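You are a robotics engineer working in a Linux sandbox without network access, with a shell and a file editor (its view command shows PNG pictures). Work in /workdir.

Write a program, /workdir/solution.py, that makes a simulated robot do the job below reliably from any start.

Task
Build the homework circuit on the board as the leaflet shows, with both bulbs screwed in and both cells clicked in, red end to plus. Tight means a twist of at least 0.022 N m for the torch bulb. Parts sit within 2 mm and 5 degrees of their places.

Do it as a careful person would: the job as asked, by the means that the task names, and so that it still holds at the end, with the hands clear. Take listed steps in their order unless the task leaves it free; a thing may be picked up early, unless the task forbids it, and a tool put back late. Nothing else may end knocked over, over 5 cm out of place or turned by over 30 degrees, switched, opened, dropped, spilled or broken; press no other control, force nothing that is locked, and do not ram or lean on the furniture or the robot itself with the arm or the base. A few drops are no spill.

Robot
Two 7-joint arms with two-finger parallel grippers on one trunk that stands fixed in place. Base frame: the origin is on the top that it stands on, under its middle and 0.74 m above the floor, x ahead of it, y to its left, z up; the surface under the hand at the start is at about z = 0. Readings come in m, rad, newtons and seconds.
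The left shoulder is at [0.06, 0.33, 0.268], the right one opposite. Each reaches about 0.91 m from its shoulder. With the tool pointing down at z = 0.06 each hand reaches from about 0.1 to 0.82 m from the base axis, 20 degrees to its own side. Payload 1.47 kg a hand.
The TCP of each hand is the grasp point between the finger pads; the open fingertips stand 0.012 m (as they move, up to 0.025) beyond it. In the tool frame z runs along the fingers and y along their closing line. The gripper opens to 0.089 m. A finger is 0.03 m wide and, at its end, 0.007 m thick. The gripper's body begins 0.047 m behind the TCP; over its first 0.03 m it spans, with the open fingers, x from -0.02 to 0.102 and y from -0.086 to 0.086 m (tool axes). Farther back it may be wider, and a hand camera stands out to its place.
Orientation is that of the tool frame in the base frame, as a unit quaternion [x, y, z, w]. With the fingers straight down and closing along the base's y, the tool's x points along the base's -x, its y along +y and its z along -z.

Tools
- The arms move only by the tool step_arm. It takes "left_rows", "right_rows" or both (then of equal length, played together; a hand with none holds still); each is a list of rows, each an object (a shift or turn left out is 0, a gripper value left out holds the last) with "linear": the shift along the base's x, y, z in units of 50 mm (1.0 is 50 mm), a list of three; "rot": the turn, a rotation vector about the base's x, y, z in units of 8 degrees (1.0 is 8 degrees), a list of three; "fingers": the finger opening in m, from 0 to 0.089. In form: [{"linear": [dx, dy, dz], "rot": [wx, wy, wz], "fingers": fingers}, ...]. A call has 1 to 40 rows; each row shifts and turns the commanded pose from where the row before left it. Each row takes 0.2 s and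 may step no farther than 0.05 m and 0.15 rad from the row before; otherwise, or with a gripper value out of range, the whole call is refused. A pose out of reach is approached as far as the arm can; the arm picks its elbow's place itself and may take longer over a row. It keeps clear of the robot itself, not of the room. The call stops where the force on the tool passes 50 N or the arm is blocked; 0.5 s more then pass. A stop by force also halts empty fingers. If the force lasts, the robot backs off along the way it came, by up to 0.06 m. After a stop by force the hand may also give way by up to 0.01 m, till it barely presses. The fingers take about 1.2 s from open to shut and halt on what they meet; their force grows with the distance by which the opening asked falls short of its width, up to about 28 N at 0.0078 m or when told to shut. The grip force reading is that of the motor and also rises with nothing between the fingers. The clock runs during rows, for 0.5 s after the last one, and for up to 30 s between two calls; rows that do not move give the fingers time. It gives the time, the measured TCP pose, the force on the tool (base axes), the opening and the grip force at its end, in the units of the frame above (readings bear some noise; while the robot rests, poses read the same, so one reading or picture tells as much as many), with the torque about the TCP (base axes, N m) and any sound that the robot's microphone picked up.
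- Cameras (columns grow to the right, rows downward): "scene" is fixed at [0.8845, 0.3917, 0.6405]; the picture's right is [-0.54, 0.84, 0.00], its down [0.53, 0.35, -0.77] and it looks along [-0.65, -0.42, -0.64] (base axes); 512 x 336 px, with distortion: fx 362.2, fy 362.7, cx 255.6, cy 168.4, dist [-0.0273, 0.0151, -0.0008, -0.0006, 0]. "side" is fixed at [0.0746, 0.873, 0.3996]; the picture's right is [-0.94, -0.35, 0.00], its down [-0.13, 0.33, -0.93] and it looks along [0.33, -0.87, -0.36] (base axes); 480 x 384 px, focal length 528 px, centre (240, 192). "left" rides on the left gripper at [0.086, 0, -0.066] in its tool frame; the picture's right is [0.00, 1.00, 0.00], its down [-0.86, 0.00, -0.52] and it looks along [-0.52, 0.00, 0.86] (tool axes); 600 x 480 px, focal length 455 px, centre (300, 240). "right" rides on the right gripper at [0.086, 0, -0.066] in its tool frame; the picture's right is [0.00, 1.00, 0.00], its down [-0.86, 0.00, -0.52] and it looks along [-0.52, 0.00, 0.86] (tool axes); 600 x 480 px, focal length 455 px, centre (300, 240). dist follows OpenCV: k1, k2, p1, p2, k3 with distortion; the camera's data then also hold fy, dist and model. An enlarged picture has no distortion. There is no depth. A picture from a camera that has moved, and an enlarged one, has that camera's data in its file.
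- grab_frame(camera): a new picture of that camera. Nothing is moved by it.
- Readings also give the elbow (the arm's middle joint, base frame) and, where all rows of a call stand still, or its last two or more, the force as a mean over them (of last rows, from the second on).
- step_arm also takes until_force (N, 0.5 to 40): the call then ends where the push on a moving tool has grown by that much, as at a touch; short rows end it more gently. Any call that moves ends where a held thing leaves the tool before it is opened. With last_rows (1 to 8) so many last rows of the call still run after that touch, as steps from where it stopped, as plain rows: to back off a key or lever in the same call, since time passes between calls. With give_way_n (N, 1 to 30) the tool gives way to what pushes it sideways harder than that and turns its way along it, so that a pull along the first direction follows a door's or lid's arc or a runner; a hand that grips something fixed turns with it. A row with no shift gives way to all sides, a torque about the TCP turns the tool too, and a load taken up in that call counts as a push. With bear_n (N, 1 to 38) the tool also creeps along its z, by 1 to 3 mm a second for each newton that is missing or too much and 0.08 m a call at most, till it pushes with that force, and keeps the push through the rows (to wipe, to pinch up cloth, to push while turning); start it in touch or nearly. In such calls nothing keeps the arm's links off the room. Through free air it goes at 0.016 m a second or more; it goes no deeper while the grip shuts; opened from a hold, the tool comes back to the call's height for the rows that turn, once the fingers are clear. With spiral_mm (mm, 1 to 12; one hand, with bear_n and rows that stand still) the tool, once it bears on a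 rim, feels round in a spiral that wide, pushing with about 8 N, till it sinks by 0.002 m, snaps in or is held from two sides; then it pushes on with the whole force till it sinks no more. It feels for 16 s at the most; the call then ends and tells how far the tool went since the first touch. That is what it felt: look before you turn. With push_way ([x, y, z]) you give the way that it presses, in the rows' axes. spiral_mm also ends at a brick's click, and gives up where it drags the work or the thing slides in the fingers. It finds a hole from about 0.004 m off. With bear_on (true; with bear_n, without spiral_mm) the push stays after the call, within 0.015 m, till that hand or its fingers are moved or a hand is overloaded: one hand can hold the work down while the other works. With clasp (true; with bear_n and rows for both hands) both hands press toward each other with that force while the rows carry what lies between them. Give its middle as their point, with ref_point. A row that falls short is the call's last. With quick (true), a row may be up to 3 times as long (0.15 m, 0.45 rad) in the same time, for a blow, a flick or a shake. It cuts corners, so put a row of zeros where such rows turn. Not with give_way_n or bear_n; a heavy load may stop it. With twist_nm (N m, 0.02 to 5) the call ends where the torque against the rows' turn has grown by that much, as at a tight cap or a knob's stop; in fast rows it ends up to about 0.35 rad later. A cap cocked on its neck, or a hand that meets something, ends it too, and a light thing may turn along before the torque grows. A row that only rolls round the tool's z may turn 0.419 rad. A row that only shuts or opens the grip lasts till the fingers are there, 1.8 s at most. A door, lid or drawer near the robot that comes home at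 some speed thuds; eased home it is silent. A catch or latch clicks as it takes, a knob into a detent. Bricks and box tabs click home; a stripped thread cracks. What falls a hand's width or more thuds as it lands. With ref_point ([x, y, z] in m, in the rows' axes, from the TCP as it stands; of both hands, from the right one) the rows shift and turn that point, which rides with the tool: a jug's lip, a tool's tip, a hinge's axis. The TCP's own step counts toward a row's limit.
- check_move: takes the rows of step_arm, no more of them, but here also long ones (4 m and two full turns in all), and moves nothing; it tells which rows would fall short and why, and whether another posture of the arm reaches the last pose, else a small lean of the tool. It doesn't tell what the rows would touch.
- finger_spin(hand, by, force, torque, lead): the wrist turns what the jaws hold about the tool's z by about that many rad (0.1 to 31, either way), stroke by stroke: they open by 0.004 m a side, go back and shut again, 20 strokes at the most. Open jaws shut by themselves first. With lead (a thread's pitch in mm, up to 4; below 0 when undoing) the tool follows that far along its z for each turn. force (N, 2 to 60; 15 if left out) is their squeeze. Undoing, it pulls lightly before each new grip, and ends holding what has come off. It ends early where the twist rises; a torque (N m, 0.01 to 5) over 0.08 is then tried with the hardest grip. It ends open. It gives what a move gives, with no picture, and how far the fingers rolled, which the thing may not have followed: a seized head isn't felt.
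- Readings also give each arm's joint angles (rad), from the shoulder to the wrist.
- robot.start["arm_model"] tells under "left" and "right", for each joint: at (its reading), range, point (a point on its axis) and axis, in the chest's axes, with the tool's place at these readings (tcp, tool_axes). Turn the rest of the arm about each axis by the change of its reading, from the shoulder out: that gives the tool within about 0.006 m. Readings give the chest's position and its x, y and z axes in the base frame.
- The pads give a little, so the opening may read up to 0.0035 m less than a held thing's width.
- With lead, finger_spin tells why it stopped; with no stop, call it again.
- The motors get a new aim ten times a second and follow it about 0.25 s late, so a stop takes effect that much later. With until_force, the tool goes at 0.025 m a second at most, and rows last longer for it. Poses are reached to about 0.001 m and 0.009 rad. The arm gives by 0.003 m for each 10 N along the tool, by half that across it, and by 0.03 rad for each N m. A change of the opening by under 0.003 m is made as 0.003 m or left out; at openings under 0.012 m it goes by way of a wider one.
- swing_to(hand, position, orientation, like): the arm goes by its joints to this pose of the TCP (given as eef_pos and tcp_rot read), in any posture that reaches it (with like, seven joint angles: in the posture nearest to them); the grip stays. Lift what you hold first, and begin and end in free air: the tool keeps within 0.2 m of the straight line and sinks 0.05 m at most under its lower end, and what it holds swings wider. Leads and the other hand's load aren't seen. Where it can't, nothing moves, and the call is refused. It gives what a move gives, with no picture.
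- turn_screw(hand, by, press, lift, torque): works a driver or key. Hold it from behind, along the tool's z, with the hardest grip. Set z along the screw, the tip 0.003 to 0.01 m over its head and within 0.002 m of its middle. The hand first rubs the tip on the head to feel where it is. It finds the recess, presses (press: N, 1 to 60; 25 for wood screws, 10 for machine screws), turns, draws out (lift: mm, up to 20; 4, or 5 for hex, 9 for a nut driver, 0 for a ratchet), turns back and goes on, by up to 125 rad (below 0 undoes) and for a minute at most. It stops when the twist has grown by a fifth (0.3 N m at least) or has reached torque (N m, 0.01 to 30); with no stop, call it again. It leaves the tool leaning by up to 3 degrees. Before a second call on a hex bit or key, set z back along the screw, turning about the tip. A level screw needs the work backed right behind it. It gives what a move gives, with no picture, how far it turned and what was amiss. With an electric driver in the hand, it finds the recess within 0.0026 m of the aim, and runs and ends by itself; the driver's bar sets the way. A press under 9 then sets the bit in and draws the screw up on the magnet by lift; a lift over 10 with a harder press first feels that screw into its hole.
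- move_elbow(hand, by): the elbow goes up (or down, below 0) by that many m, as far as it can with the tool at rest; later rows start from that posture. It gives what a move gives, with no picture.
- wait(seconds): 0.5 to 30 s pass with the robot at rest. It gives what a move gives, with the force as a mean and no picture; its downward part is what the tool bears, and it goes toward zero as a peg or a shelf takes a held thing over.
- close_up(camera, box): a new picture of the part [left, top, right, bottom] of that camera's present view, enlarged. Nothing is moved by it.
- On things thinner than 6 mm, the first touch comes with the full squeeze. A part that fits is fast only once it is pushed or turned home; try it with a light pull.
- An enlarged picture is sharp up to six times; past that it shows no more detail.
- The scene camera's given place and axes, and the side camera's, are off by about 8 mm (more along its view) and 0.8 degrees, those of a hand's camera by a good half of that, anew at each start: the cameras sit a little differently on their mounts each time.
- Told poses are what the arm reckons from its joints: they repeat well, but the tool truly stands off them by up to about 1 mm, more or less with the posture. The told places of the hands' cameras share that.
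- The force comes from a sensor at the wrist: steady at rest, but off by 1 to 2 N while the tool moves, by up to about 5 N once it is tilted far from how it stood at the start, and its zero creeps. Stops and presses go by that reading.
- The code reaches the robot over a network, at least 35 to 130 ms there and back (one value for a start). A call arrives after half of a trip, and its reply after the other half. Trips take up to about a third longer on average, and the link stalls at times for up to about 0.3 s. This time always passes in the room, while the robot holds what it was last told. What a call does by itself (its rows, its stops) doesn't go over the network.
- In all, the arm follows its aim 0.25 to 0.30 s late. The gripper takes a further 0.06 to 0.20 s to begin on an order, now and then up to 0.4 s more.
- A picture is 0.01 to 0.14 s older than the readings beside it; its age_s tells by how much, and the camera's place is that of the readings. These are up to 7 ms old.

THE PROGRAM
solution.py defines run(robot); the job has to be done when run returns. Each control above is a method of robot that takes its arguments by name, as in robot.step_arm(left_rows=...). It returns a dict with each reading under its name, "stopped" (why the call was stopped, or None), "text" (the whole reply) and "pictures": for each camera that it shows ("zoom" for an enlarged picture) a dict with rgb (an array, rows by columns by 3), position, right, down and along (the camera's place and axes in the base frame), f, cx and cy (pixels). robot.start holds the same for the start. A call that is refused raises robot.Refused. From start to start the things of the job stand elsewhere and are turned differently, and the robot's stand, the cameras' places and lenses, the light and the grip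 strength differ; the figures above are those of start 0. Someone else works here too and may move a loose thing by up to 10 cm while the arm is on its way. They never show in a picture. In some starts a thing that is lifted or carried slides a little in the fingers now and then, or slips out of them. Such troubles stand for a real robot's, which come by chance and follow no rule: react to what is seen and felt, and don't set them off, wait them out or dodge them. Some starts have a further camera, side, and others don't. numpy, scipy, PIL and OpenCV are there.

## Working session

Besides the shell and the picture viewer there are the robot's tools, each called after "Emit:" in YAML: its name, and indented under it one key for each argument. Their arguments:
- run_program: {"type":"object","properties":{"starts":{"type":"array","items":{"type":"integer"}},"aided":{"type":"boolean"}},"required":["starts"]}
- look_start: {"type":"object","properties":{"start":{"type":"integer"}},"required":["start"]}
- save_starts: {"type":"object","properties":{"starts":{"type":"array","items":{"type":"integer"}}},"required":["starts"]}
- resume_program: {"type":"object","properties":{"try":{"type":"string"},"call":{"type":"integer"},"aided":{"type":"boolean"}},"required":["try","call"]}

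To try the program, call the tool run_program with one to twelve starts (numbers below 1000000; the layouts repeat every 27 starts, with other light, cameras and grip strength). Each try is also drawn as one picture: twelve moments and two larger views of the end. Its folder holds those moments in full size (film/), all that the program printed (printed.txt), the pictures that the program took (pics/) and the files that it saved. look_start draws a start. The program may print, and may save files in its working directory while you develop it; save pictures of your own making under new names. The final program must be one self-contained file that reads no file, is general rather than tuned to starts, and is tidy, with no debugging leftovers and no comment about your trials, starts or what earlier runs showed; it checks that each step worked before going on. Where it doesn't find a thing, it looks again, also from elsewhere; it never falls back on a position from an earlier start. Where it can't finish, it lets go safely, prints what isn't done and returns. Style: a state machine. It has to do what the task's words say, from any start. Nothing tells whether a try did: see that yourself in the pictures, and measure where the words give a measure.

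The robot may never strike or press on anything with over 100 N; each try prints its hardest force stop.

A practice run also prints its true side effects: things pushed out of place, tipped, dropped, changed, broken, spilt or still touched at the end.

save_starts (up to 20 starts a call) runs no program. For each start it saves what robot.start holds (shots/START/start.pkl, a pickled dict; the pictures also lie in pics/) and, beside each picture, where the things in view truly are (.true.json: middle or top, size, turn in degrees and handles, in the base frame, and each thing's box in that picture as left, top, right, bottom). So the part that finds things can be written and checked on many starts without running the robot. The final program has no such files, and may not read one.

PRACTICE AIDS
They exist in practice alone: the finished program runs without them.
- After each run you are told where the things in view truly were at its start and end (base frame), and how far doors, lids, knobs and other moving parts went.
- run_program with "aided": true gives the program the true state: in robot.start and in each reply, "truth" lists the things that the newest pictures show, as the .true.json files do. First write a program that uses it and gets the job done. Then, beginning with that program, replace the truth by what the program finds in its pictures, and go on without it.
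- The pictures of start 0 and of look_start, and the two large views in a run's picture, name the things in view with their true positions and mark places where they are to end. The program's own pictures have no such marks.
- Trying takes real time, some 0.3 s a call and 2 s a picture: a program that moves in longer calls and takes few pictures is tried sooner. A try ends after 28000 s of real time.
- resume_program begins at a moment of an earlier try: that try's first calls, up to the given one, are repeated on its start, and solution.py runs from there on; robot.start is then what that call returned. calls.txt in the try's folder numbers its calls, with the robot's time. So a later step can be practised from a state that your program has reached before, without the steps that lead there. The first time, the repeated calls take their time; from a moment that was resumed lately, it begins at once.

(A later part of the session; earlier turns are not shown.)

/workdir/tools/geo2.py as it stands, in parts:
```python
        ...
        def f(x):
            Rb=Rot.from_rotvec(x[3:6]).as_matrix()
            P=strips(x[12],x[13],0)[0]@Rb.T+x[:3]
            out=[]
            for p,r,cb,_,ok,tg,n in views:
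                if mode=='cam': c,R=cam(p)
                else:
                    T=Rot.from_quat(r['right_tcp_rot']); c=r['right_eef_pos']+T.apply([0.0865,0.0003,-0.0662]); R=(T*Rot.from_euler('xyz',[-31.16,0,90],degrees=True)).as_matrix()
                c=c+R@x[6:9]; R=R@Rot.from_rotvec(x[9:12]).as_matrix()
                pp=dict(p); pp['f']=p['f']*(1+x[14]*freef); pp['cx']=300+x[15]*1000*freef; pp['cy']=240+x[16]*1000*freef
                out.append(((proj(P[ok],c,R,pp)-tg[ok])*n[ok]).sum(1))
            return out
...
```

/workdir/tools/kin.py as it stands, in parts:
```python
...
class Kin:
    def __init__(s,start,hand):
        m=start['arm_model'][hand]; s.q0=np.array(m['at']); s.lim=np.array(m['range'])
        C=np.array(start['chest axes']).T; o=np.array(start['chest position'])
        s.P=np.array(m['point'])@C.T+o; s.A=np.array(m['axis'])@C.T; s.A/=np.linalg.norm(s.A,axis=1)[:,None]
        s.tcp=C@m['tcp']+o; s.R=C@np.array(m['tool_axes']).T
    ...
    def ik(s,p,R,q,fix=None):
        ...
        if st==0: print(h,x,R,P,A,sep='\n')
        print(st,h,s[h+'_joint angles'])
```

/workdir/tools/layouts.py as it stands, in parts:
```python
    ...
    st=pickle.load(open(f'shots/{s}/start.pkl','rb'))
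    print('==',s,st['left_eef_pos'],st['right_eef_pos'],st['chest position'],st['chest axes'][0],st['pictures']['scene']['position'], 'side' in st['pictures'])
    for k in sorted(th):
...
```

```bash
cd /workdir; cat > tools/exlib.py <<'E'
import numpy as np, os, sys, pickle, cv2
from scipy.spatial.transform import Rotation as Rot
from kin import Kin
np.set_printoptions(precision=4, suppress=True, linewidth=200)
MP = np.array([0.0865, 0.0003, -0.0662]); MR = Rot.from_euler('xyz', [-31.16, 0, 90], degrees=True)
def down(yaw, pitch=0.0):
    return Rot.from_euler('z', yaw) * Rot.from_euler('y', pitch) * Rot.from_quat([0, 1, 0, 0])
STD = ('_eef_pos', '_tcp_rot', '_contact_force:', '_wrist_torque', '_finger_gap', '_gripper_force', '_joint angles', '_elbow', 'chest ', 'time_s', 'joints allow')
class X:
    def __init__(s, robot):
        s.robot = robot; s.r = robot.start; s.cmd = {}
        for h in ('left', 'right'): s.sync(h)
    def sync(s, h): s.cmd[h] = (np.array(s.r[h + '_eef_pos']), Rot.from_quat(s.r[h + '_tcp_rot']))
    def go(s, hand, p, R=None, fingers=None, step=0.04, show=False, tail=0, **kw):
        p0, R0 = s.cmd[hand]
        if R is None: R = R0
        d = np.array(p) - p0; w = (R * R0.inv()).as_rotvec()
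        n = int(max(1, np.ceil(np.linalg.norm(d) / step), np.ceil(np.linalg.norm(w) / 0.13)))
        row = {'linear': list(d / n / 0.05), 'rot': list(np.degrees(w) / n / 8)}
        if fingers is not None: row['fingers'] = fingers
        s.r = s.robot.step_arm(**{hand + '_rows': [row] * n + [{}] * tail}, **kw)
        s.cmd[hand] = (np.array(p, float), R)
        if s.r['stopped'] or np.linalg.norm(s.cmd[hand][0] - s.r[hand + '_eef_pos']) > 0.004: s.sync(hand); print('SYNC')
        s.rep(hand, show)
        return s.r
    def rel(s, hand, d, **kw): return s.go(hand, s.cmd[hand][0] + d, **kw)
    def grip(s, hand, g):
        s.r = s.robot.step_arm(**{hand + '_rows': [{'fingers': g}]}); s.rep(hand)
    def swing(s, hand, p, R, like=None):
        kw = {} if like is None else {'like': [float(v) for v in like]}
        s.r = s.robot.swing_to(hand=hand, position=[float(v) for v in p], orientation=list(R.as_quat()), **kw); s.cmd[hand] = (np.array(p, float), R); s.rep(hand); print('   q', s.r[hand + '_joint angles'], like)
    def rep(s, hand, show=False):
        r = s.r
        if show: print(r['text'])
        else: print(hand[0], r['time_s'], r[hand+'_eef_pos'], 'F', r[hand+'_contact_force'], 'T', r[hand+'_wrist_torque'], 'gap', r[hand+'_finger_gap'], r[hand+'_gripper_force'], r['stopped'] or '', [l for l in r['text'].split('\n') if not any(k in l[:32] for k in STD)] or '')
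    def zoom_at(s, cam, P, name, k=4):
        p = s.robot.grab_frame(camera=cam)['pictures'][cam]
        d = np.array(P) - p['position']
        z = d @ p['along']; u = p['cx'] + p['f'] * (d @ p['right']) / z; v = p['cy'] + p['f'] * (d @ p['down']) / z
        h, w = p['rgb'].shape[:2]
        hw, hh = w / k / 2, h / k / 2
        u = min(max(u, hw), w - hw); v = min(max(v, hh), h - hh)
        z = s.robot.close_up(camera=cam, box=[int(u - hw), int(v - hh), int(u + hw), int(v + hh)])['pictures']['zoom']
        cv2.imwrite(name + '.png', z['rgb'][:, :, ::-1]); pickle.dump(z, open(name + '.pkl', 'wb'))
        return z
    def snap(s, cam, name):
        g = s.robot.grab_frame(camera=cam); p = g['pictures'][cam]
        cv2.imwrite(name + '.png', p['rgb'][:, :, ::-1]); pickle.dump((p, s.r), open(name + '.pkl', 'wb'))
        if cam in s.cmd:
            R = Rot.from_matrix(np.array([p['right'], p['down'], p['along']]).T) * MR.inv(); t = p['position'] - R.apply(MP)
            print('   ', name, 'cam-cmd mm', ((t - s.cmd[cam][0]) * 1e3).round(2), 'deg', np.degrees((R * s.cmd[cam][1].inv()).as_rotvec()).round(2))
        s.truth = g.get('truth')
        return p
    def tell(s, name):
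        for t in s.truth or []:
            if name in t['name']: print('    TRUTH', t)
    def rest(s, t=0.5):
        s.r = s.robot.wait(seconds=t); return s.r
E
cat > solution.py <<'E'
import sys; sys.path.insert(0,'/workdir/tools')
from exlib import *
B=np.array([0.31505,0.02048,0.012])
def run(robot):
    x = X(robot); h='right'
    kl=Kin(robot.start,'left')
    q=kl.ik(np.array([0.3,0.5,0.3]),down(0).as_matrix(),[-0.6,0,0,2.2,0,1,2.5],fix=2)
    x.swing('left',[0.3,0.5,0.3],down(0),q)
    x.go(h,[0.29,-0.22,0.1],down(0)); x.snap(h,'a0')
    for g in (0.089,0.05,0.032,0.018,0.0):
        x.go(h,[0.29,-0.22,0.034],fingers=g,tail=5)
        x.rel(h,[0,0,-0.03],step=0.002,until_force=3); x.snap(h,f'touch{int(g*1000)}')
    x.go(h,[0.221,-0.195,0.09],down(np.radians(41)),fingers=0.034); x.snap(h,'a1')
    x.go(h,[0.221,-0.195,0.029]); x.snap(h,'a2')
    x.grip(h,0); x.snap(h,'a3')
    x.rel(h,[0,0,0.06]); x.snap(h,'a4'); x.tell('switch')
    T=B+[0.07,-0.07,0]
    x.go(h,T+[0,0,0.08],down(-np.pi/2)); x.snap(h,'a5')
    x.go(h,T+[0,0,0.029+0.014]); x.snap(h,'a6'); x.tell('switch')
    for i in range(20):
        r=x.rel(h,[0,0,-0.001],tail=2)
        if r['right_contact_force'][2]>28: break
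    x.snap(h,'a7'); x.tell('switch')
    x.grip(h,0.032); x.rel(h,[0,0,0.04]); x.snap(h,'a8'); x.tell('switch')
E
```

```text
(no output)
```

Emit:
run_program:
  starts: [0]
  aided: true

```text
start 0: the program ran to its end; ended at 66 s after 54 calls; force stops 0; side effects: none; picture: runs/006_start0/film.png
truly, at the start (base frame, m): blue link middle [0.18, 0.007, 0.008], turned -61.0 degrees; blue link middle [0.042, 0.211, 0.008], turned 93.0 degrees; blue link middle [0.201, 0.198, 0.008], turned 33.0 degrees; blue link middle [0.301, 0.331, 0.008], turned -48.0 degrees; blue link middle [0.118, 0.219, 0.008], turned -60.0 degrees; red switch block middle [0.221, -0.195, 0.014], turned 41.0 degrees; green resistor block middle [0.441, 0.348, 0.011], turned -178.0 degrees; yellow bulb holder middle [0.183, -0.261, 0.013], turned 175.0 degrees; yellow bulb holder middle [0.444, -0.121, 0.013], turned 27.0 degrees; torch bulb middle [0.475, -0.297, 0.007], turned -112.0 degrees; red-tipped cell middle [0.122, -0.102, 0.007], turned 180.0 degrees; torch bulb middle [0.477, -0.138, 0.008], turned -158.0 degrees; red-tipped cell middle [0.191, -0.071, 0.007], turned -132.0 degrees; circuit leaflet middle [0.603, 0.043, 0.133], turned -90.0 degrees; bulb and cell rack middle [0.388, -0.247, 0.007], turned -82.0 degrees; wooden push knob middle [0.365, 0.425, 0.017], turned -90.0 degrees
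truly, at the end (base frame, m): blue link middle [0.18, 0.007, 0.008], turned -61.0 degrees; blue link middle [0.042, 0.211, 0.008], turned 93.0 degrees; blue link middle [0.201, 0.198, 0.008], turned 33.0 degrees; blue link middle [0.301, 0.331, 0.008], turned -48.0 degrees; blue link middle [0.118, 0.219, 0.008], turned -60.0 degrees; red switch block middle [0.385, -0.05, 0.026], turned -90.0 degrees; green resistor block middle [0.441, 0.348, 0.011], turned -178.0 degrees; yellow bulb holder middle [0.183, -0.261, 0.013], turned 175.0 degrees; yellow bulb holder middle [0.444, -0.121, 0.013], turned 27.0 degrees; torch bulb middle [0.475, -0.297, 0.007], turned -112.0 degrees; red-tipped cell middle [0.122, -0.102, 0.007], turned 180.0 degrees; torch bulb middle [0.477, -0.138, 0.008], turned -158.0 degrees; red-tipped cell middle [0.191, -0.071, 0.007], turned -132.0 degrees; bulb and cell rack middle [0.388, -0.247, 0.007], turned -82.0 degrees; circuit leaflet middle [0.603, 0.043, 0.133], turned -90.0 degrees; steel barrel middle [0.245, 0.515, 0.045], turned -90.0 degrees
_mean force: [-0.05, 0.07, 0.1]', 'right_mean force: [-0.17, -0.02, -0.4]']
r 52.9 [0.3849, -0.0493, 0.0441] F [-0.3, -0.1, -0.4] T [0.02, -0.04, 0.0] gap 0.018 28.0  ['left_mean force: [-0.04, 0.05, 0.1]', 'right_mean force: [-0.25, -0.05, -0.4]']
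r 54.1 [0.385, -0.0492, 0.0431] F [-0.3, 0.1, -0.4] T [-0.02, -0.05, 0.0] gap 0.018 28.0  ['left_mean force: [-0.03, 0.06, 0.11]', 'right_mean force: [-0.18, 0.1, -0.39]']
r 55.3 [0.385, -0.0492, 0.0431] F [-0.4, 0.1, -0.4] T [-0.01, -0.06, 0.01] gap 0.018 28.3  ['left_mean force: [-0.03, 0.08, 0.11]', 'right_mean force: [-0.26, 0.1, -0.37]']
r 56.5 [0.3849, -0.0491, 0.0422] F [-0.4, 0.2, -0.5] T [-0.03, -0.06, 0.01] gap 0.018 27.4  ['left_mean force: [-0.03, 0.08, 0.11]', 'right_mean force: [-0.25, 0.15, -0.39]']
r 57.7 [0.385, -0.0493, 0.041] F [-0.1, 0.2, -0.2] T [0.0, -0.02, 0.01] gap 0.018 28.3  ['left_mean force: [-0.03, 0.07, 0.1]', 'right_mean force: [-0.13, 0.07, -0.09]']
r 58.9 [0.3852, -0.0493, 0.041] F [-0.4, -0.8, 2.5] T [0.05, 0.04, 0.02] gap 0.018 27.9  ['left_mean force: [-0.03, 0.07, 0.11]', 'right_mean force: [-0.58, -0.7, 2.32]']
r 60.1 [0.3854, -0.0493, 0.041] F [-0.7, -1.6, 4.2] T [0.08, 0.06, 0.0] gap 0.018 28.3  ['left_mean force: [-0.04, 0.09, 0.1]', 'right_mean force: [-1.3, -1.51, 4.86]']
SYNC
r 61.3 [0.3855, -0.0493, 0.041] F [-2.3, -4.5, 8.8] T [0.05, 0.03, 0.03] gap 0.018 28.0  ['left_mean force: [-0.05, 0.08, 0.1]', 'right_mean force: [-1.77, -3.83, 7.71]']
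r 62.5 [0.3855, -0.0493, 0.041] F [-1.8, -3.9, 7.8] T [0.16, 0.04, 0.0] gap 0.018 28.2  ['left_mean force: [-0.06, 0.07, 0.1]', 'right_mean force: [-2.66, -4.54, 10.06]']
r 63.8 [0.3855, -0.0493, 0.041] F [-3.2, -5.5, 11.7] T [0.2, 0.13, 0.03] gap 0.018 27.7  ['left_mean force: [-0.06, 0.08, 0.1]', 'right_mean force: [-3.59, -5.29, 12.46]']
    a7 cam-cmd mm [-0.23  0.23  2.02] deg [-0.06  0.01 -0.02]
    TRUTH {'name': 'red switch block', 'centre': [0.385, -0.05, 0.026], 'size': [0.05, 0.018, 0.027], 'yaw': -90.0, 'tilt': 0, 'foot_top_z': [0.012, 0.039]}
r 65.5 [0.3852, -0.0493, 0.0409] F [-0.1, 0.2, -0.2] T [-0.04, -0.02, 0.01] gap 0.0323 0.1  ['left_mean force: [-0.03, 0.07, 0.1]', 'right_mean force: [-0.18, 0.22, 0.01]']
r 66.3 [0.3848, -0.0499, 0.0753] F [0.1, 0.2, -0.7] T [-0.04, 0.02, 0.01] gap 0.0323 0.0  
    a8 cam-cmd mm [-0.66  0.19 -3.32] deg [-0.1  -0.04  0.12]
    TRUTH {'name': 'red switch block', 'centre': [0.385, -0.05, 0.026], 'size': [0.05, 0.018, 0.027], 'yaw': -90.0, 'tilt': 0, 'foot_top_z': [0.012, 0.039]}
```

```bash
cd /workdir; sed -i "s/'_finger_gap', /'_finger_gap', 'mean force', /" tools/exlib.py; sed "s/\['left_mean force.*//" runs/006_start0/printed.txt | cut -c1-260 | head -52; cd runs/006_start0; python3 - <<'E'
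import cv2,numpy as np
n=['a1','a2','a4','a6','a7','a8']
g=[cv2.imread(k+'.png') for k in n]
cv2.imwrite('/workdir/viz/a.png',np.vstack([np.hstack(g[:3]),np.hstack(g[3:6])]))
E
```

```text
l 6.0 [0.3001, 0.4997, 0.2996] F [0.1, 0.1, 0.1] T [0.0, 0.02, 0.0] gap 0.0889 0.0  
   q [-0.613, -0.644, -0.002, 2.402, -0.002, 1.379, 2.529] [-0.6175 -0.6405  0.      2.3987  0.      1.3834  2.5244]
r 8.0 [0.2897, -0.2201, 0.1] F [-0.5, 0.2, -0.2] T [-0.04, -0.06, 0.0] gap 0.0889 0.1  
    a0 cam-cmd mm [-0.31  0.15 -0.38] deg [ 0.04 -0.08 -0.  ]
r 10.1 [0.2901, -0.22, 0.0342] F [-0.1, 0.3, 0.1] T [-0.04, -0.02, 0.0] gap 0.0889 0.1  
SYNC
r 13.2 [0.2901, -0.2198, 0.0123] F [-0.2, 0.2, -0.1] T [-0.02, -0.03, 0.0] gap 0.0889 0.0 stopped in row 13 (right hand): the force on the tool changed by as much as was asked; the commanded pose now lies on the row's line, as far along as the tool got ["stopp
    touch89 cam-cmd mm [0.17 0.25 0.06] deg [-0.02  0.02 -0.02]
r 15.2 [0.2899, -0.2199, 0.0338] F [-0.2, 0.1, -0.2] T [-0.02, -0.03, 0.0] gap 0.0499 0.1  
SYNC
r 17.2 [0.2902, -0.2201, 0.023] F [0.1, 0.3, 0.6] T [-0.04, -0.02, 0.0] gap 0.0499 0.1 stopped in row 8 (right hand): the force on the tool changed by as much as was asked; the commanded pose now lies on the row's line, as far along as the tool got ["stopped i
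    touch50 cam-cmd mm [ 0.18  0.36 -0.02] deg [-0.02  0.02 -0.01]
r 19.1 [0.2892, -0.2205, 0.0333] F [0.0, 0.2, -0.3] T [-0.04, 0.0, 0.0] gap 0.0319 0.1  
SYNC
r 21.0 [0.2895, -0.2202, 0.0248] F [-0.2, 0.1, -0.1] T [-0.02, -0.01, 0.01] gap 0.0319 0.0 stopped in row 7 (right hand): the force on the tool changed by as much as was asked; the commanded pose now lies on the row's line, as far along as the tool got ["stopp
    touch32 cam-cmd mm [ 0.08 -0.11  0.07] deg [-0.    0.02 -0.01]
r 23.0 [0.29, -0.22, 0.034] F [-0.3, 0.7, -0.2] T [-0.11, -0.01, 0.0] gap 0.018 0.0  
SYNC
r 24.9 [0.2903, -0.2198, 0.0252] F [-0.2, 0.2, 0.3] T [-0.02, -0.06, 0.01] gap 0.018 0.0 stopped in row 7 (right hand): the force on the tool changed by as much as was asked; the commanded pose now lies on the row's line, as far along as the tool got ["stopped
    touch18 cam-cmd mm [0.18 0.16 0.08] deg [-0.01  0.02 -0.02]
r 26.8 [0.2898, -0.2202, 0.0342] F [-0.2, 0.2, -0.3] T [-0.03, -0.02, 0.0] gap 0.0 21.3  
SYNC
r 28.7 [0.2897, -0.2201, 0.0246] F [0.0, 0.2, -0.1] T [-0.02, -0.01, 0.01] gap 0.0 20.9 stopped in row 7 (right hand): the force on the tool changed by as much as was asked; the commanded pose now lies on the row's line, as far along as the tool got ["stopped 
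    touch0 cam-cmd mm [ 0.34  0.05 -0.18] deg [-0.02  0.05 -0.02]
r 30.6 [0.2205, -0.1952, 0.0895] F [0.1, 0.0, 0.0] T [0.01, 0.01, 0.0] gap 0.0341 0.1  
    a1 cam-cmd mm [-0.21  0.16 -0.75] deg [-0.02 -0.33 -0.03]
r 31.7 [0.2211, -0.1952, 0.0291] F [-0.3, 0.1, -0.4] T [-0.01, -0.03, 0.0] gap 0.0341 0.1  
    a2 cam-cmd mm [ 0.44 -0.17  0.02] deg [-0.1  -0.19 -0.15]
r 33.2 [0.2206, -0.1954, 0.029] F [-0.3, -0.1, -0.1] T [0.01, -0.03, 0.0] gap 0.018 27.4  
    a3 cam-cmd mm [-0.02 -0.33 -0.01] deg [-0.07 -0.22 -0.15]
r 34.3 [0.2208, -0.1948, 0.0889] F [0.0, 0.0, -0.5] T [0.01, -0.01, 0.01] gap 0.018 27.6  
    a4 cam-cmd mm [-0.06  0.72 -0.21] deg [-0.1  -0.17 -0.16]
    TRUTH {'name': 'red switch block', 'centre': [0.221, -0.195, 0.073], 'size': [0.05, 0.018, 0.027], 'yaw': 41.0, 'tilt': 0, 'foot_top_z': [0.06, 0.087]}
r 38.6 [0.385, -0.0493, 0.092] F [-0.3, 0.1, -0.6] T [-0.01, -0.05, 0.0] gap 0.018 28.3  
    a5 cam-cmd mm [-0.26  1.07  0.23] deg [-0.22  0.06 -0.02]
r 39.5 [0.3844, -0.0494, 0.0554] F [-0.5, -0.3, -0.2] T [0.04, -0.08, 0.0] gap 0.018 27.9  
    a6 cam-cmd mm [-1.22  0.4   0.09] deg [-0.19  0.05  0.06]
    TRUTH {'name': 'red switch block', 'centre': [0.384, -0.05, 0.04], 'size': [0.05, 0.018, 0.027], 'yaw': -90.0, 'tilt': 0, 'foot_top_z': [0.026, 0.053]}
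r 40.8 [0.3849, -0.0489, 0.0544] F [-0.1, 0.0, -0.3] T [0.01, -0.01, 0.01] gap 0.018 27.6  
r 42.0 [0.3851, -0.049, 0.0531] F [-0.3, 0.1, -0.2] T [-0.01, -0.05, 0.0] gap 0.018 27.9  
r 43.2 [0.3849, -0.0489, 0.0522] F [0.0, 0.1, -0.3] T [0.0, 0.0, 0.0] gap 0.018 27.8  
r 44.4 [0.385, -0.0489, 0.0512] F [0.1, -0.1, -0.3] T [0.0, 0.0, 0.01] gap 0.018 27.3  
r 45.6 [0.3851, -0.049, 0.0511] F [-0.6, -0.9, 2.3] T [-0.01, 0.01, 0.02] gap 0.018 28.0  
r 46.8 [0.3851, -0.0491, 0.051] F [-0.4, -1.2, 2.3] T [0.02, 0.01, 0.01] gap 0.018 28.1  
r 48.0 [0.3853, -0.0493, 0.0508] F [-1.0, -1.9, 4.6] T [0.0, 0.05, 0.02] gap 0.018 28.1  
r 49.2 [0.3847, -0.0492, 0.0475] F [-0.1, 0.1, -0.4] T [-0.02, -0.02, 0.01] gap 0.018 27.8  
r 50.5 [0.3849, -0.0492, 0.0463] F [-0.1, 0.1, -0.4] T [-0.01, -0.02, 0.01] gap 0.018 28.1  
r 51.7 [0.3851, -0.0493, 0.0453] F [-0.3, 0.0, -0.3] T [0.01, -0.05, 0.0] gap 0.018 27.8  
r 52.9 [0.3849, -0.0493, 0.0441] F [-0.3, -0.1, -0.4] T [0.02, -0.04, 0.0] gap 0.018 28.0  
r 54.1 [0.385, -0.0492, 0.0431] F [-0.3, 0.1, -0.4] T [-0.02, -0.05, 0.0] gap 0.018 28.0  
r 55.3 [0.385, -0.0492, 0.0431] F [-0.4, 0.1, -0.4] T [-0.01, -0.06, 0.01] gap 0.018 28.3  
r 56.5 [0.3849, -0.0491, 0.0422] F [-0.4, 0.2, -0.5] T [-0.03, -0.06, 0.01] gap 0.018 27.4  
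```

View /workdir/viz/a.png

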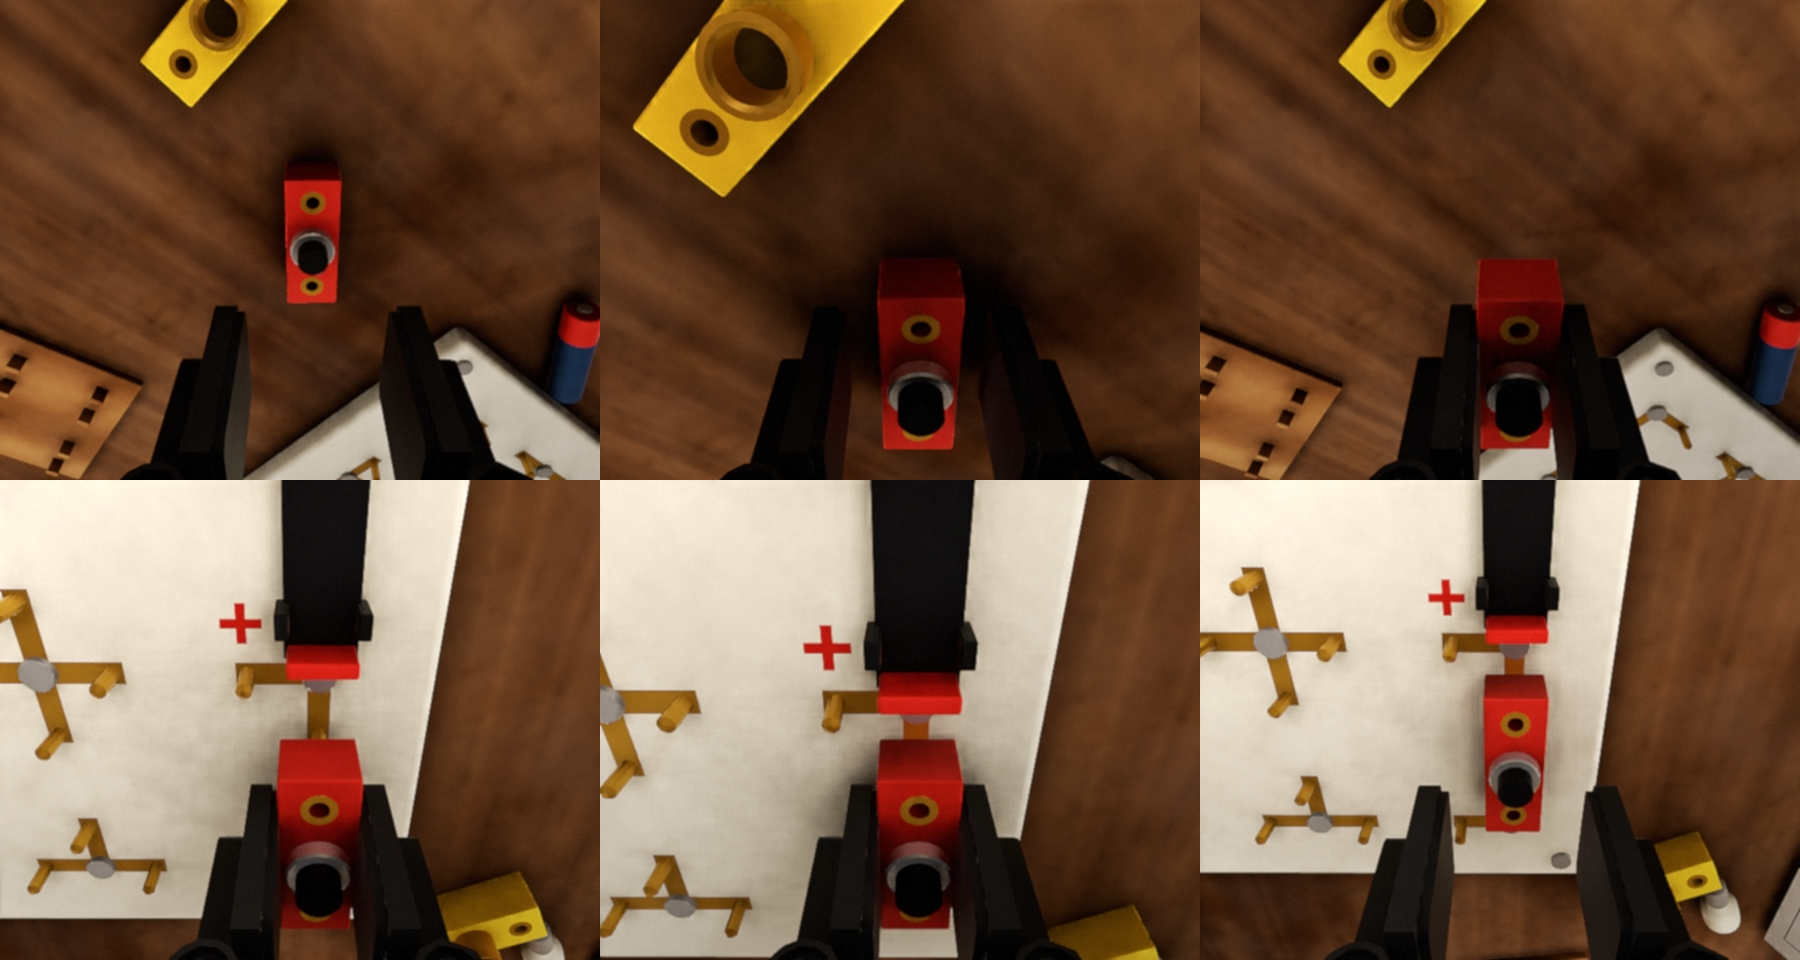

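```bash
cd /workdir
cat > solution.py <<'E'
import sys; sys.path.insert(0,'/workdir/tools')
from exlib import *
B=np.array([0.31505,0.02048,0.012])
def run(robot):
    x = X(robot); h='right'
    kl=Kin(robot.start,'left')
    q=kl.ik(np.array([0.3,0.5,0.3]),down(0).as_matrix(),[-0.6,0,0,2.2,0,1,2.5],fix=2)
    x.swing('left',[0.3,0.5,0.3],down(0),q)
    x.go(h,[0.444,-0.121,0.15],down(np.radians(27)),fingers=0.03)
    x.go(h,[0.444,-0.121,0.06]); x.snap(h,'a1')
    x.go(h,[0.444,-0.121,0.029],step=0.01)
    x.grip(h,0); x.rel(h,[0,0,0.06]); x.snap(h,'a2'); x.tell('holder')
    T=B+[-0.07,0,0]
    x.go(h,T+[0,0,0.08],down(-np.pi/2))
    x.go(h,T+[0,0,0.029+0.014],step=0.01); x.snap(h,'a3'); x.tell('holder')
    x.rel(h,[0,0,-0.02],step=0.002,until_force=12)
    for i in range(8):
        r=x.rel(h,[0,0,-0.001],tail=2)
        if r['right_contact_force'][2]>20: break
    x.snap(h,'a4'); x.tell('holder')
    x.sync(h); z=x.cmd[h][0].copy()
    for i in range(4): x.rel(h,[0,0,0.003],tail=2)
    x.snap(h,'a5'); x.tell('holder')
    x.rel(h,[0,0,-0.02],step=0.002,until_force=8)
    x.grip(h,0.03); x.rel(h,[0,0,0.07])
    print('CELL')
    x.go(h,[0.122,-0.102,0.1],down(0),fingers=0.026); x.go(h,[0.122,-0.102,0.05]); x.snap(h,'c1')
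    x.go(h,[0.122,-0.102,0.0275],step=0.01); x.grip(h,0); x.rel(h,[0,0,0.07]); x.snap(h,'c2'); x.tell('cell')
    T=B+[0.07,0.07,0]
    x.go(h,T+[0,0,0.09],down(np.pi/2)); print(x.r['right_joint angles'])
    x.go(h,T+[0,0,0.0275+0.019],step=0.01); x.snap(h,'c3'); x.tell('cell')
    for i in range(30):
        r=x.rel(h,[0,0,-0.001],tail=2)
        if r['right_contact_force'][2]>30: break
    x.snap(h,'c4'); x.tell('cell')
    x.sync(h); x.grip(h,0.024); x.rel(h,[0,0,0.05]); x.snap(h,'c5'); x.tell('cell')
E
sed -i 's/> 0.004: s.sync/> 0.012: s.sync/; s/r\[.stopped.\] or ..,/(r["stopped"] or "")[:90],/; s/\[l for l in r\[.text.\].split(.\\n.) if not any(k in l\[:32\] for k in STD)\]/[l for l in r["text"].split("\\n") if not any(k in l[:32] for k in STD+("stopped in",))]/' tools/exlib.py; grep -n "stopped" tools/exlib.py
```

```text
23:        if s.r['stopped'] or np.linalg.norm(s.cmd[hand][0] - s.r[hand + '_eef_pos']) > 0.012: s.sync(hand); print('SYNC')
35:        else: print(hand[0], r['time_s'], r[hand+'_eef_pos'], 'F', r[hand+'_contact_force'], 'T', r[hand+'_wrist_torque'], 'gap', r[hand+'_finger_gap'], r[hand+'_gripper_force'], (r["stopped"] or "")[:90], [l for l in r["text"].split("\n") if not any(k in l[:32] for k in STD+("stopped in",))] or '')
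```

Emit:
run_program:
  starts: [0]
  aided: true

```text
start 0: the program ran to its end; ended at 91 s after 71 calls; force stops 0; side effects: none; picture: runs/007_start0/film.png
truly, at the start (base frame, m): blue link middle [0.18, 0.007, 0.008], turned -61.0 degrees; blue link middle [0.042, 0.211, 0.008], turned 93.0 degrees; blue link middle [0.201, 0.198, 0.008], turned 33.0 degrees; blue link middle [0.301, 0.331, 0.008], turned -48.0 degrees; blue link middle [0.118, 0.219, 0.008], turned -60.0 degrees; red switch block middle [0.221, -0.195, 0.014], turned 41.0 degrees; green resistor block middle [0.441, 0.348, 0.011], turned -178.0 degrees; yellow bulb holder middle [0.183, -0.261, 0.013], turned 175.0 degrees; yellow bulb holder middle [0.444, -0.121, 0.013], turned 27.0 degrees; torch bulb middle [0.475, -0.297, 0.007], turned -112.0 degrees; red-tipped cell middle [0.122, -0.102, 0.007], turned 180.0 degrees; torch bulb middle [0.477, -0.138, 0.008], turned -158.0 degrees; red-tipped cell middle [0.191, -0.071, 0.007], turned -132.0 degrees; circuit leaflet middle [0.603, 0.043, 0.133], turned -90.0 degrees; bulb and cell rack middle [0.388, -0.247, 0.007], turned -82.0 degrees; wooden push knob middle [0.365, 0.425, 0.017], turned -90.0 degrees
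truly, at the end (base frame, m): blue link middle [0.18, 0.007, 0.008], turned -61.0 degrees; blue link middle [0.042, 0.211, 0.008], turned 93.0 degrees; blue link middle [0.201, 0.198, 0.008], turned 33.0 degrees; blue link middle [0.301, 0.331, 0.008], turned -48.0 degrees; blue link middle [0.118, 0.219, 0.008], turned -60.0 degrees; red switch block middle [0.221, -0.195, 0.014], turned 41.0 degrees; green resistor block middle [0.441, 0.348, 0.011], turned -178.0 degrees; yellow bulb holder middle [0.183, -0.261, 0.013], turned 175.0 degrees; yellow bulb holder middle [0.245, 0.02, 0.025], turned -90.0 degrees; torch bulb middle [0.475, -0.297, 0.007], turned -112.0 degrees; red-tipped cell middle [0.385, 0.09, 0.023], turned -90.0 degrees; torch bulb middle [0.477, -0.138, 0.008], turned -158.0 degrees; red-tipped cell middle [0.191, -0.071, 0.007], turned -132.0 degrees; circuit leaflet middle [0.603, 0.043, 0.133], turned -90.0 degrees; steel barrel middle [0.245, 0.515, 0.045], turned -90.0 degrees; white piston middle [0.34, 0.515, 0.066], turned -90.0 degrees
0452] F [0.7, -4.3, 3.1] T [-0.1, -0.02, 0.01] gap 0.0141 27.8  
r 70.0 [0.3849, 0.0896, 0.0448] F [0.6, -4.8, 4.5] T [-0.13, -0.01, 0.01] gap 0.0141 27.7  
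r 71.2 [0.3849, 0.0896, 0.0447] F [0.3, -5.8, 6.3] T [-0.12, -0.01, 0.01] gap 0.0141 27.7  
r 72.4 [0.385, 0.0896, 0.0444] F [-0.1, -6.6, 8.0] T [-0.11, -0.02, 0.01] gap 0.0141 28.4  
r 73.6 [0.3848, 0.0899, 0.0429] F [0.1, -6.4, 7.6] T [-0.17, -0.02, 0.02] gap 0.0141 28.5  ['heard: snap']
r 74.8 [0.3848, 0.0899, 0.0429] F [-0.3, -7.5, 9.9] T [-0.21, -0.01, 0.01] gap 0.0141 27.7  
r 76.0 [0.3848, 0.0899, 0.0429] F [-0.7, -8.7, 11.9] T [-0.2, -0.01, 0.01] gap 0.0141 27.7  
r 77.3 [0.3848, 0.09, 0.0429] F [-1.0, -9.6, 13.8] T [-0.22, 0.0, 0.0] gap 0.0141 28.2  
r 78.5 [0.3848, 0.09, 0.0429] F [-1.0, -9.5, 13.8] T [-0.23, 0.0, 0.0] gap 0.0141 27.5  
r 79.7 [0.3848, 0.09, 0.0429] F [-1.3, -10.4, 15.7] T [-0.25, 0.02, -0.01] gap 0.0141 27.3  
r 80.9 [0.3848, 0.09, 0.0429] F [-1.6, -11.5, 17.6] T [-0.25, 0.03, 0.01] gap 0.0141 27.7  
r 82.1 [0.3848, 0.09, 0.0428] F [-2.0, -12.3, 19.5] T [-0.29, 0.02, 0.02] gap 0.0141 27.9  
r 83.3 [0.3848, 0.0902, 0.0426] F [-2.2, -12.7, 20.6] T [-0.27, 0.03, 0.02] gap 0.0141 27.4  
r 84.5 [0.3852, 0.0903, 0.0423] F [-2.2, -13.0, 21.6] T [-0.25, 0.04, 0.01] gap 0.0141 27.5  
r 85.8 [0.3852, 0.0904, 0.0419] F [-1.7, -10.7, 22.9] T [-0.23, 0.01, 0.01] gap 0.0141 27.6  
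r 87.0 [0.3849, 0.0904, 0.0414] F [-1.5, -10.7, 22.8] T [-0.21, 0.02, 0.01] gap 0.0141 27.3  
SYNC
r 88.2 [0.3849, 0.0905, 0.0413] F [-1.9, -12.1, 25.2] T [-0.25, 0.06, 0.01] gap 0.0141 28.1  
    c4 cam-cmd mm [ 0.48  0.61 -0.12] deg [-0.04  0.02 -0.05]
    TRUTH {'name': 'red-tipped cell', 'centre': [0.385, 0.09, 0.023], 'size': [0.05, 0.014, 0.014], 'yaw': -90.0, 'tilt': 3, 'foot_top_z': [0.016, 0.031]}
    TRUTH {'name': 'red-tipped cell', 'centre': [0.191, -0.071, 0.007], 'size': [0.05, 0.014, 0.014], 'yaw': -132.0, 'tilt': 11, 'foot_top_z': [-0.001, 0.015]}
r 90.1 [0.3848, 0.0903, 0.0412] F [-0.1, 0.0, -0.3] T [0.0, -0.01, 0.0] gap 0.0235 0.1  
SYNC
r 91.1 [0.3842, 0.0903, 0.0774] F [-0.1, 0.0, -0.3] T [-0.01, -0.01, 0.0] gap 0.0235 0.1  
    c5 cam-cmd mm [0.37 0.94 0.28] deg [ 0.04 -0.03 -0.06]
    TRUTH {'name': 'red-tipped cell', 'centre': [0.385, 0.09, 0.023], 'size': [0.05, 0.014, 0.014], 'yaw': -90.0, 'tilt': 3, 'foot_top_z': [0.016, 0.031]}
    TRUTH {'name': 'red-tipped cell', 'centre': [0.191, -0.071, 0.007], 'size': [0.05, 0.014, 0.014], 'yaw': -132.0, 'tilt': 11, 'foot_top_z': [-0.001, 0.015]}
```

```bash
cd /workdir; grep -v TRUTH.*0.191 runs/007_start0/printed.txt | cut -c1-170 | sed -n 8,68p; cd runs/007_start0; python3 - <<'E'
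import cv2,numpy as np
n=['a3','c1','c2','c3','c4','c5']
g=[cv2.imread(k+'.png') for k in n]
cv2.imwrite('/workdir/viz/a.png',np.vstack([np.hstack(g[:3]),np.hstack(g[3:6])]))
E
```

```text
r 14.2 [0.4435, -0.1202, 0.0893] F [0.1, 0.3, -0.2] T [-0.04, 0.0, 0.0] gap 0.018 28.5  
    a2 cam-cmd mm [-0.12  1.2   0.09] deg [ 0.03 -0.05 -0.02]
    TRUTH {'name': 'yellow bulb holder', 'centre': [0.183, -0.261, 0.013], 'size': [0.05, 0.018, 0.026], 'yaw': 175.0, 'tilt': 0, 'foot_top_z': [0.0, 0.026]}
    TRUTH {'name': 'yellow bulb holder', 'centre': [0.444, -0.12, 0.073], 'size': [0.05, 0.018, 0.026], 'yaw': 27.0, 'tilt': 0, 'foot_top_z': [0.06, 0.086]}
r 18.1 [0.2445, 0.02, 0.0923] F [-0.5, 0.2, -0.4] T [-0.04, -0.07, 0.0] gap 0.018 27.9  
r 19.5 [0.2459, 0.0197, 0.0554] F [-0.2, 0.0, -0.4] T [-0.01, -0.04, 0.01] gap 0.018 27.8  
    a3 cam-cmd mm [ 0.2  -0.11  0.41] deg [ 0.06 -0.05  0.2 ]
    TRUTH {'name': 'yellow bulb holder', 'centre': [0.183, -0.261, 0.013], 'size': [0.05, 0.018, 0.026], 'yaw': 175.0, 'tilt': 0, 'foot_top_z': [0.0, 0.026]}
    TRUTH {'name': 'yellow bulb holder', 'centre': [0.246, 0.019, 0.039], 'size': [0.05, 0.018, 0.026], 'yaw': -90.0, 'tilt': 0, 'foot_top_z': [0.026, 0.052]}
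SYNC
r 22.5 [0.2455, 0.0206, 0.0416] F [-0.4, -0.3, 0.6] T [-0.05, 0.02, 0.0] gap 0.018 27.6 stopped in row 11 (right hand): the force on the tool changed by as much as was as
r 23.7 [0.2454, 0.021, 0.0415] F [-1.1, -0.6, 3.2] T [-0.12, 0.0, -0.01] gap 0.018 27.1  
r 24.9 [0.2455, 0.021, 0.0416] F [-3.7, -3.2, 8.9] T [0.03, -0.01, -0.13] gap 0.018 28.1  
r 26.1 [0.2455, 0.021, 0.0415] F [-4.3, -1.3, 9.3] T [-0.26, -0.09, -0.02] gap 0.018 27.5  
r 27.4 [0.2456, 0.021, 0.0414] F [-5.0, -4.8, 14.8] T [0.15, 0.01, 0.03] gap 0.018 28.0  
r 28.6 [0.2456, 0.0209, 0.0414] F [-3.6, -3.7, 13.8] T [-0.11, 0.19, -0.1] gap 0.018 28.2  
r 29.8 [0.2456, 0.0209, 0.0413] F [-6.3, -8.0, 22.0] T [-0.05, 0.04, 0.01] gap 0.018 27.6  
    a4 cam-cmd mm [-0.31  0.63  5.57] deg [ 0.29  0.3  -0.07]
    TRUTH {'name': 'yellow bulb holder', 'centre': [0.183, -0.261, 0.013], 'size': [0.05, 0.018, 0.026], 'yaw': 175.0, 'tilt': 0, 'foot_top_z': [0.0, 0.026]}
    TRUTH {'name': 'yellow bulb holder', 'centre': [0.245, 0.02, 0.025], 'size': [0.05, 0.018, 0.026], 'yaw': -90.0, 'tilt': 0, 'foot_top_z': [0.012, 0.038]}
r 31.1 [0.2456, 0.0209, 0.0413] F [-2.9, -1.7, 10.2] T [-0.24, 0.19, -0.01] gap 0.018 28.5  
r 32.3 [0.2455, 0.0202, 0.0413] F [-0.5, 0.0, 0.2] T [0.03, 0.0, -0.01] gap 0.018 28.1  
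r 33.5 [0.2453, 0.0201, 0.0444] F [-0.1, 0.4, -0.6] T [0.0, 0.01, -0.01] gap 0.018 27.4  
r 34.7 [0.2452, 0.0202, 0.0471] F [-0.3, 0.3, -0.3] T [-0.03, -0.02, 0.0] gap 0.018 28.1  
    a5 cam-cmd mm [-0.48 -0.37 -6.06] deg [-0.21 -0.37  0.02]
    TRUTH {'name': 'yellow bulb holder', 'centre': [0.183, -0.261, 0.013], 'size': [0.05, 0.018, 0.026], 'yaw': 175.0, 'tilt': 0, 'foot_top_z': [0.0, 0.026]}
    TRUTH {'name': 'yellow bulb holder', 'centre': [0.245, 0.02, 0.031], 'size': [0.05, 0.018, 0.026], 'yaw': -90.0, 'tilt': 0, 'foot_top_z': [0.018, 0.044]}
SYNC
r 36.7 [0.2451, 0.0207, 0.0412] F [-0.3, 0.0, 0.5] T [-0.01, 0.0, 0.01] gap 0.018 27.9 stopped in row 7 (right hand): the force on the tool changed by as much as was aske
r 37.9 [0.2452, 0.0201, 0.0412] F [0.0, 0.3, -0.1] T [-0.04, 0.0, 0.0] gap 0.0304 0.1  
r 38.9 [0.2453, 0.0203, 0.1107] F [-0.2, 0.1, -0.6] T [-0.03, -0.02, 0.01] gap 0.0304 0.0  
CELL
r 42.1 [0.1218, -0.1023, 0.0991] F [0.2, -0.2, -0.4] T [0.03, 0.04, 0.01] gap 0.0264 0.1  
r 43.1 [0.1221, -0.1022, 0.0496] F [0.1, 0.0, -0.2] T [0.01, 0.02, 0.0] gap 0.0264 0.1  
    c1 cam-cmd mm [ 0.12 -0.05 -0.44] deg [ 0.12 -0.1   0.01]
r 44.4 [0.1219, -0.1024, 0.0271] F [0.0, 0.2, -0.1] T [-0.03, 0.0, 0.01] gap 0.0264 0.1  
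r 45.8 [0.1218, -0.1023, 0.027] F [0.0, 0.3, -0.1] T [-0.03, 0.0, 0.01] gap 0.0143 27.5  
r 46.8 [0.1222, -0.1025, 0.0967] F [0.0, 0.1, -0.7] T [-0.01, 0.0, 0.0] gap 0.0143 27.7  
    c2 cam-cmd mm [ 0.07 -0.3  -1.11] deg [ 0.17 -0.06 -0.06]
    TRUTH {'name': 'red-tipped cell', 'centre': [0.123, -0.103, 0.077], 'size': [0.05, 0.014, 0.014], 'yaw': -180.0, 'tilt': 0, 'foot_top_z': [0.069, 0.084]}
r 50.1 [0.3851, 0.0904, 0.1014] F [-0.1, 0.4, -0.5] T [-0.05, -0.03, 0.01] gap 0.0141 28.1  
[2.939, -1.253, -1.58, 1.868, -1.271, 1.466, -3.063]
r 51.8 [0.3841, 0.0902, 0.0568] F [-0.2, -0.1, -0.5] T [0.02, -0.03, 0.01] gap 0.0141 28.3  
    c3 cam-cmd mm [-0.31  0.19 -2.01] deg [ 0.32 -0.09 -0.22]
    TRUTH {'name': 'red-tipped cell', 'centre': [0.384, 0.091, 0.037], 'size': [0.05, 0.014, 0.014], 'yaw': -90.0, 'tilt': 1, 'foot_top_z': [0.029, 0.044]}
r 53.1 [0.3841, 0.0901, 0.0569] F [-0.3, 0.1, -0.3] T [-0.01, -0.05, 0.01] gap 0.0141 27.7  
r 54.3 [0.3843, 0.0901, 0.0554] F [-0.3, 0.2, -0.4] T [-0.02, -0.05, 0.01] gap 0.0141 28.2  
r 55.5 [0.3843, 0.0901, 0.0546] F [-0.3, 0.0, -0.3] T [0.02, -0.05, 0.01] gap 0.0141 28.5  
r 56.7 [0.3845, 0.0899, 0.0536] F [-0.1, -0.6, 0.7] T [0.03, -0.07, 0.0] gap 0.0141 27.4  
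r 57.9 [0.3841, 0.0901, 0.0524] F [-0.3, -0.2, -0.5] T [0.01, -0.04, 0.01] gap 0.0141 28.1  
r 59.1 [0.3843, 0.0901, 0.0515] F [-0.2, 0.1, -0.6] T [-0.02, -0.03, 0.01] gap 0.0141 28.0  
r 60.3 [0.3842, 0.0901, 0.0502] F [-0.4, 0.0, -0.4] T [0.01, -0.05, 0.0] gap 0.0141 27.8  
r 61.5 [0.3846, 0.0894, 0.0491] F [0.7, -1.8, 0.2] T [-0.07, -0.04, 0.0] gap 0.0141 27.9  
r 62.7 [0.3845, 0.0895, 0.0489] F [0.8, -3.6, 1.8] T [-0.06, -0.03, -0.02] gap 0.0141 27.9  
r 63.9 [0.3849, 0.0895, 0.0487] F [0.6, -4.2, 3.2] T [-0.09, -0.03, 0.0] gap 0.0141 28.4  
r 65.2 [0.3849, 0.0895, 0.0486] F [0.4, -4.9, 3.9] T [-0.07, -0.02, 0.01] gap 0.0141 28.3  
r 66.4 [0.3848, 0.0897, 0.0478] F [0.4, -5.2, 4.9] T [-0.09, -0.03, 0.0] gap 0.0141 27.8  
r 67.6 [0.3848, 0.0897, 0.0478] F [0.1, -5.7, 6.2] T [-0.12, 0.0, 0.0] gap 0.0141 28.3  
r 68.8 [0.3849, 0.0896, 0.0452] F [0.7, -4.3, 3.1] T [-0.1, -0.02, 0.01] gap 0.0141 27.8  
r 70.0 [0.3849, 0.0896, 0.0448] F [0.6, -4.8, 4.5] T [-0.13, -0.01, 0.01] gap 0.0141 27.7  
r 71.2 [0.3849, 0.0896, 0.0447] F [0.3, -5.8, 6.3] T [-0.12, -0.01, 0.01] gap 0.0141 27.7  
```

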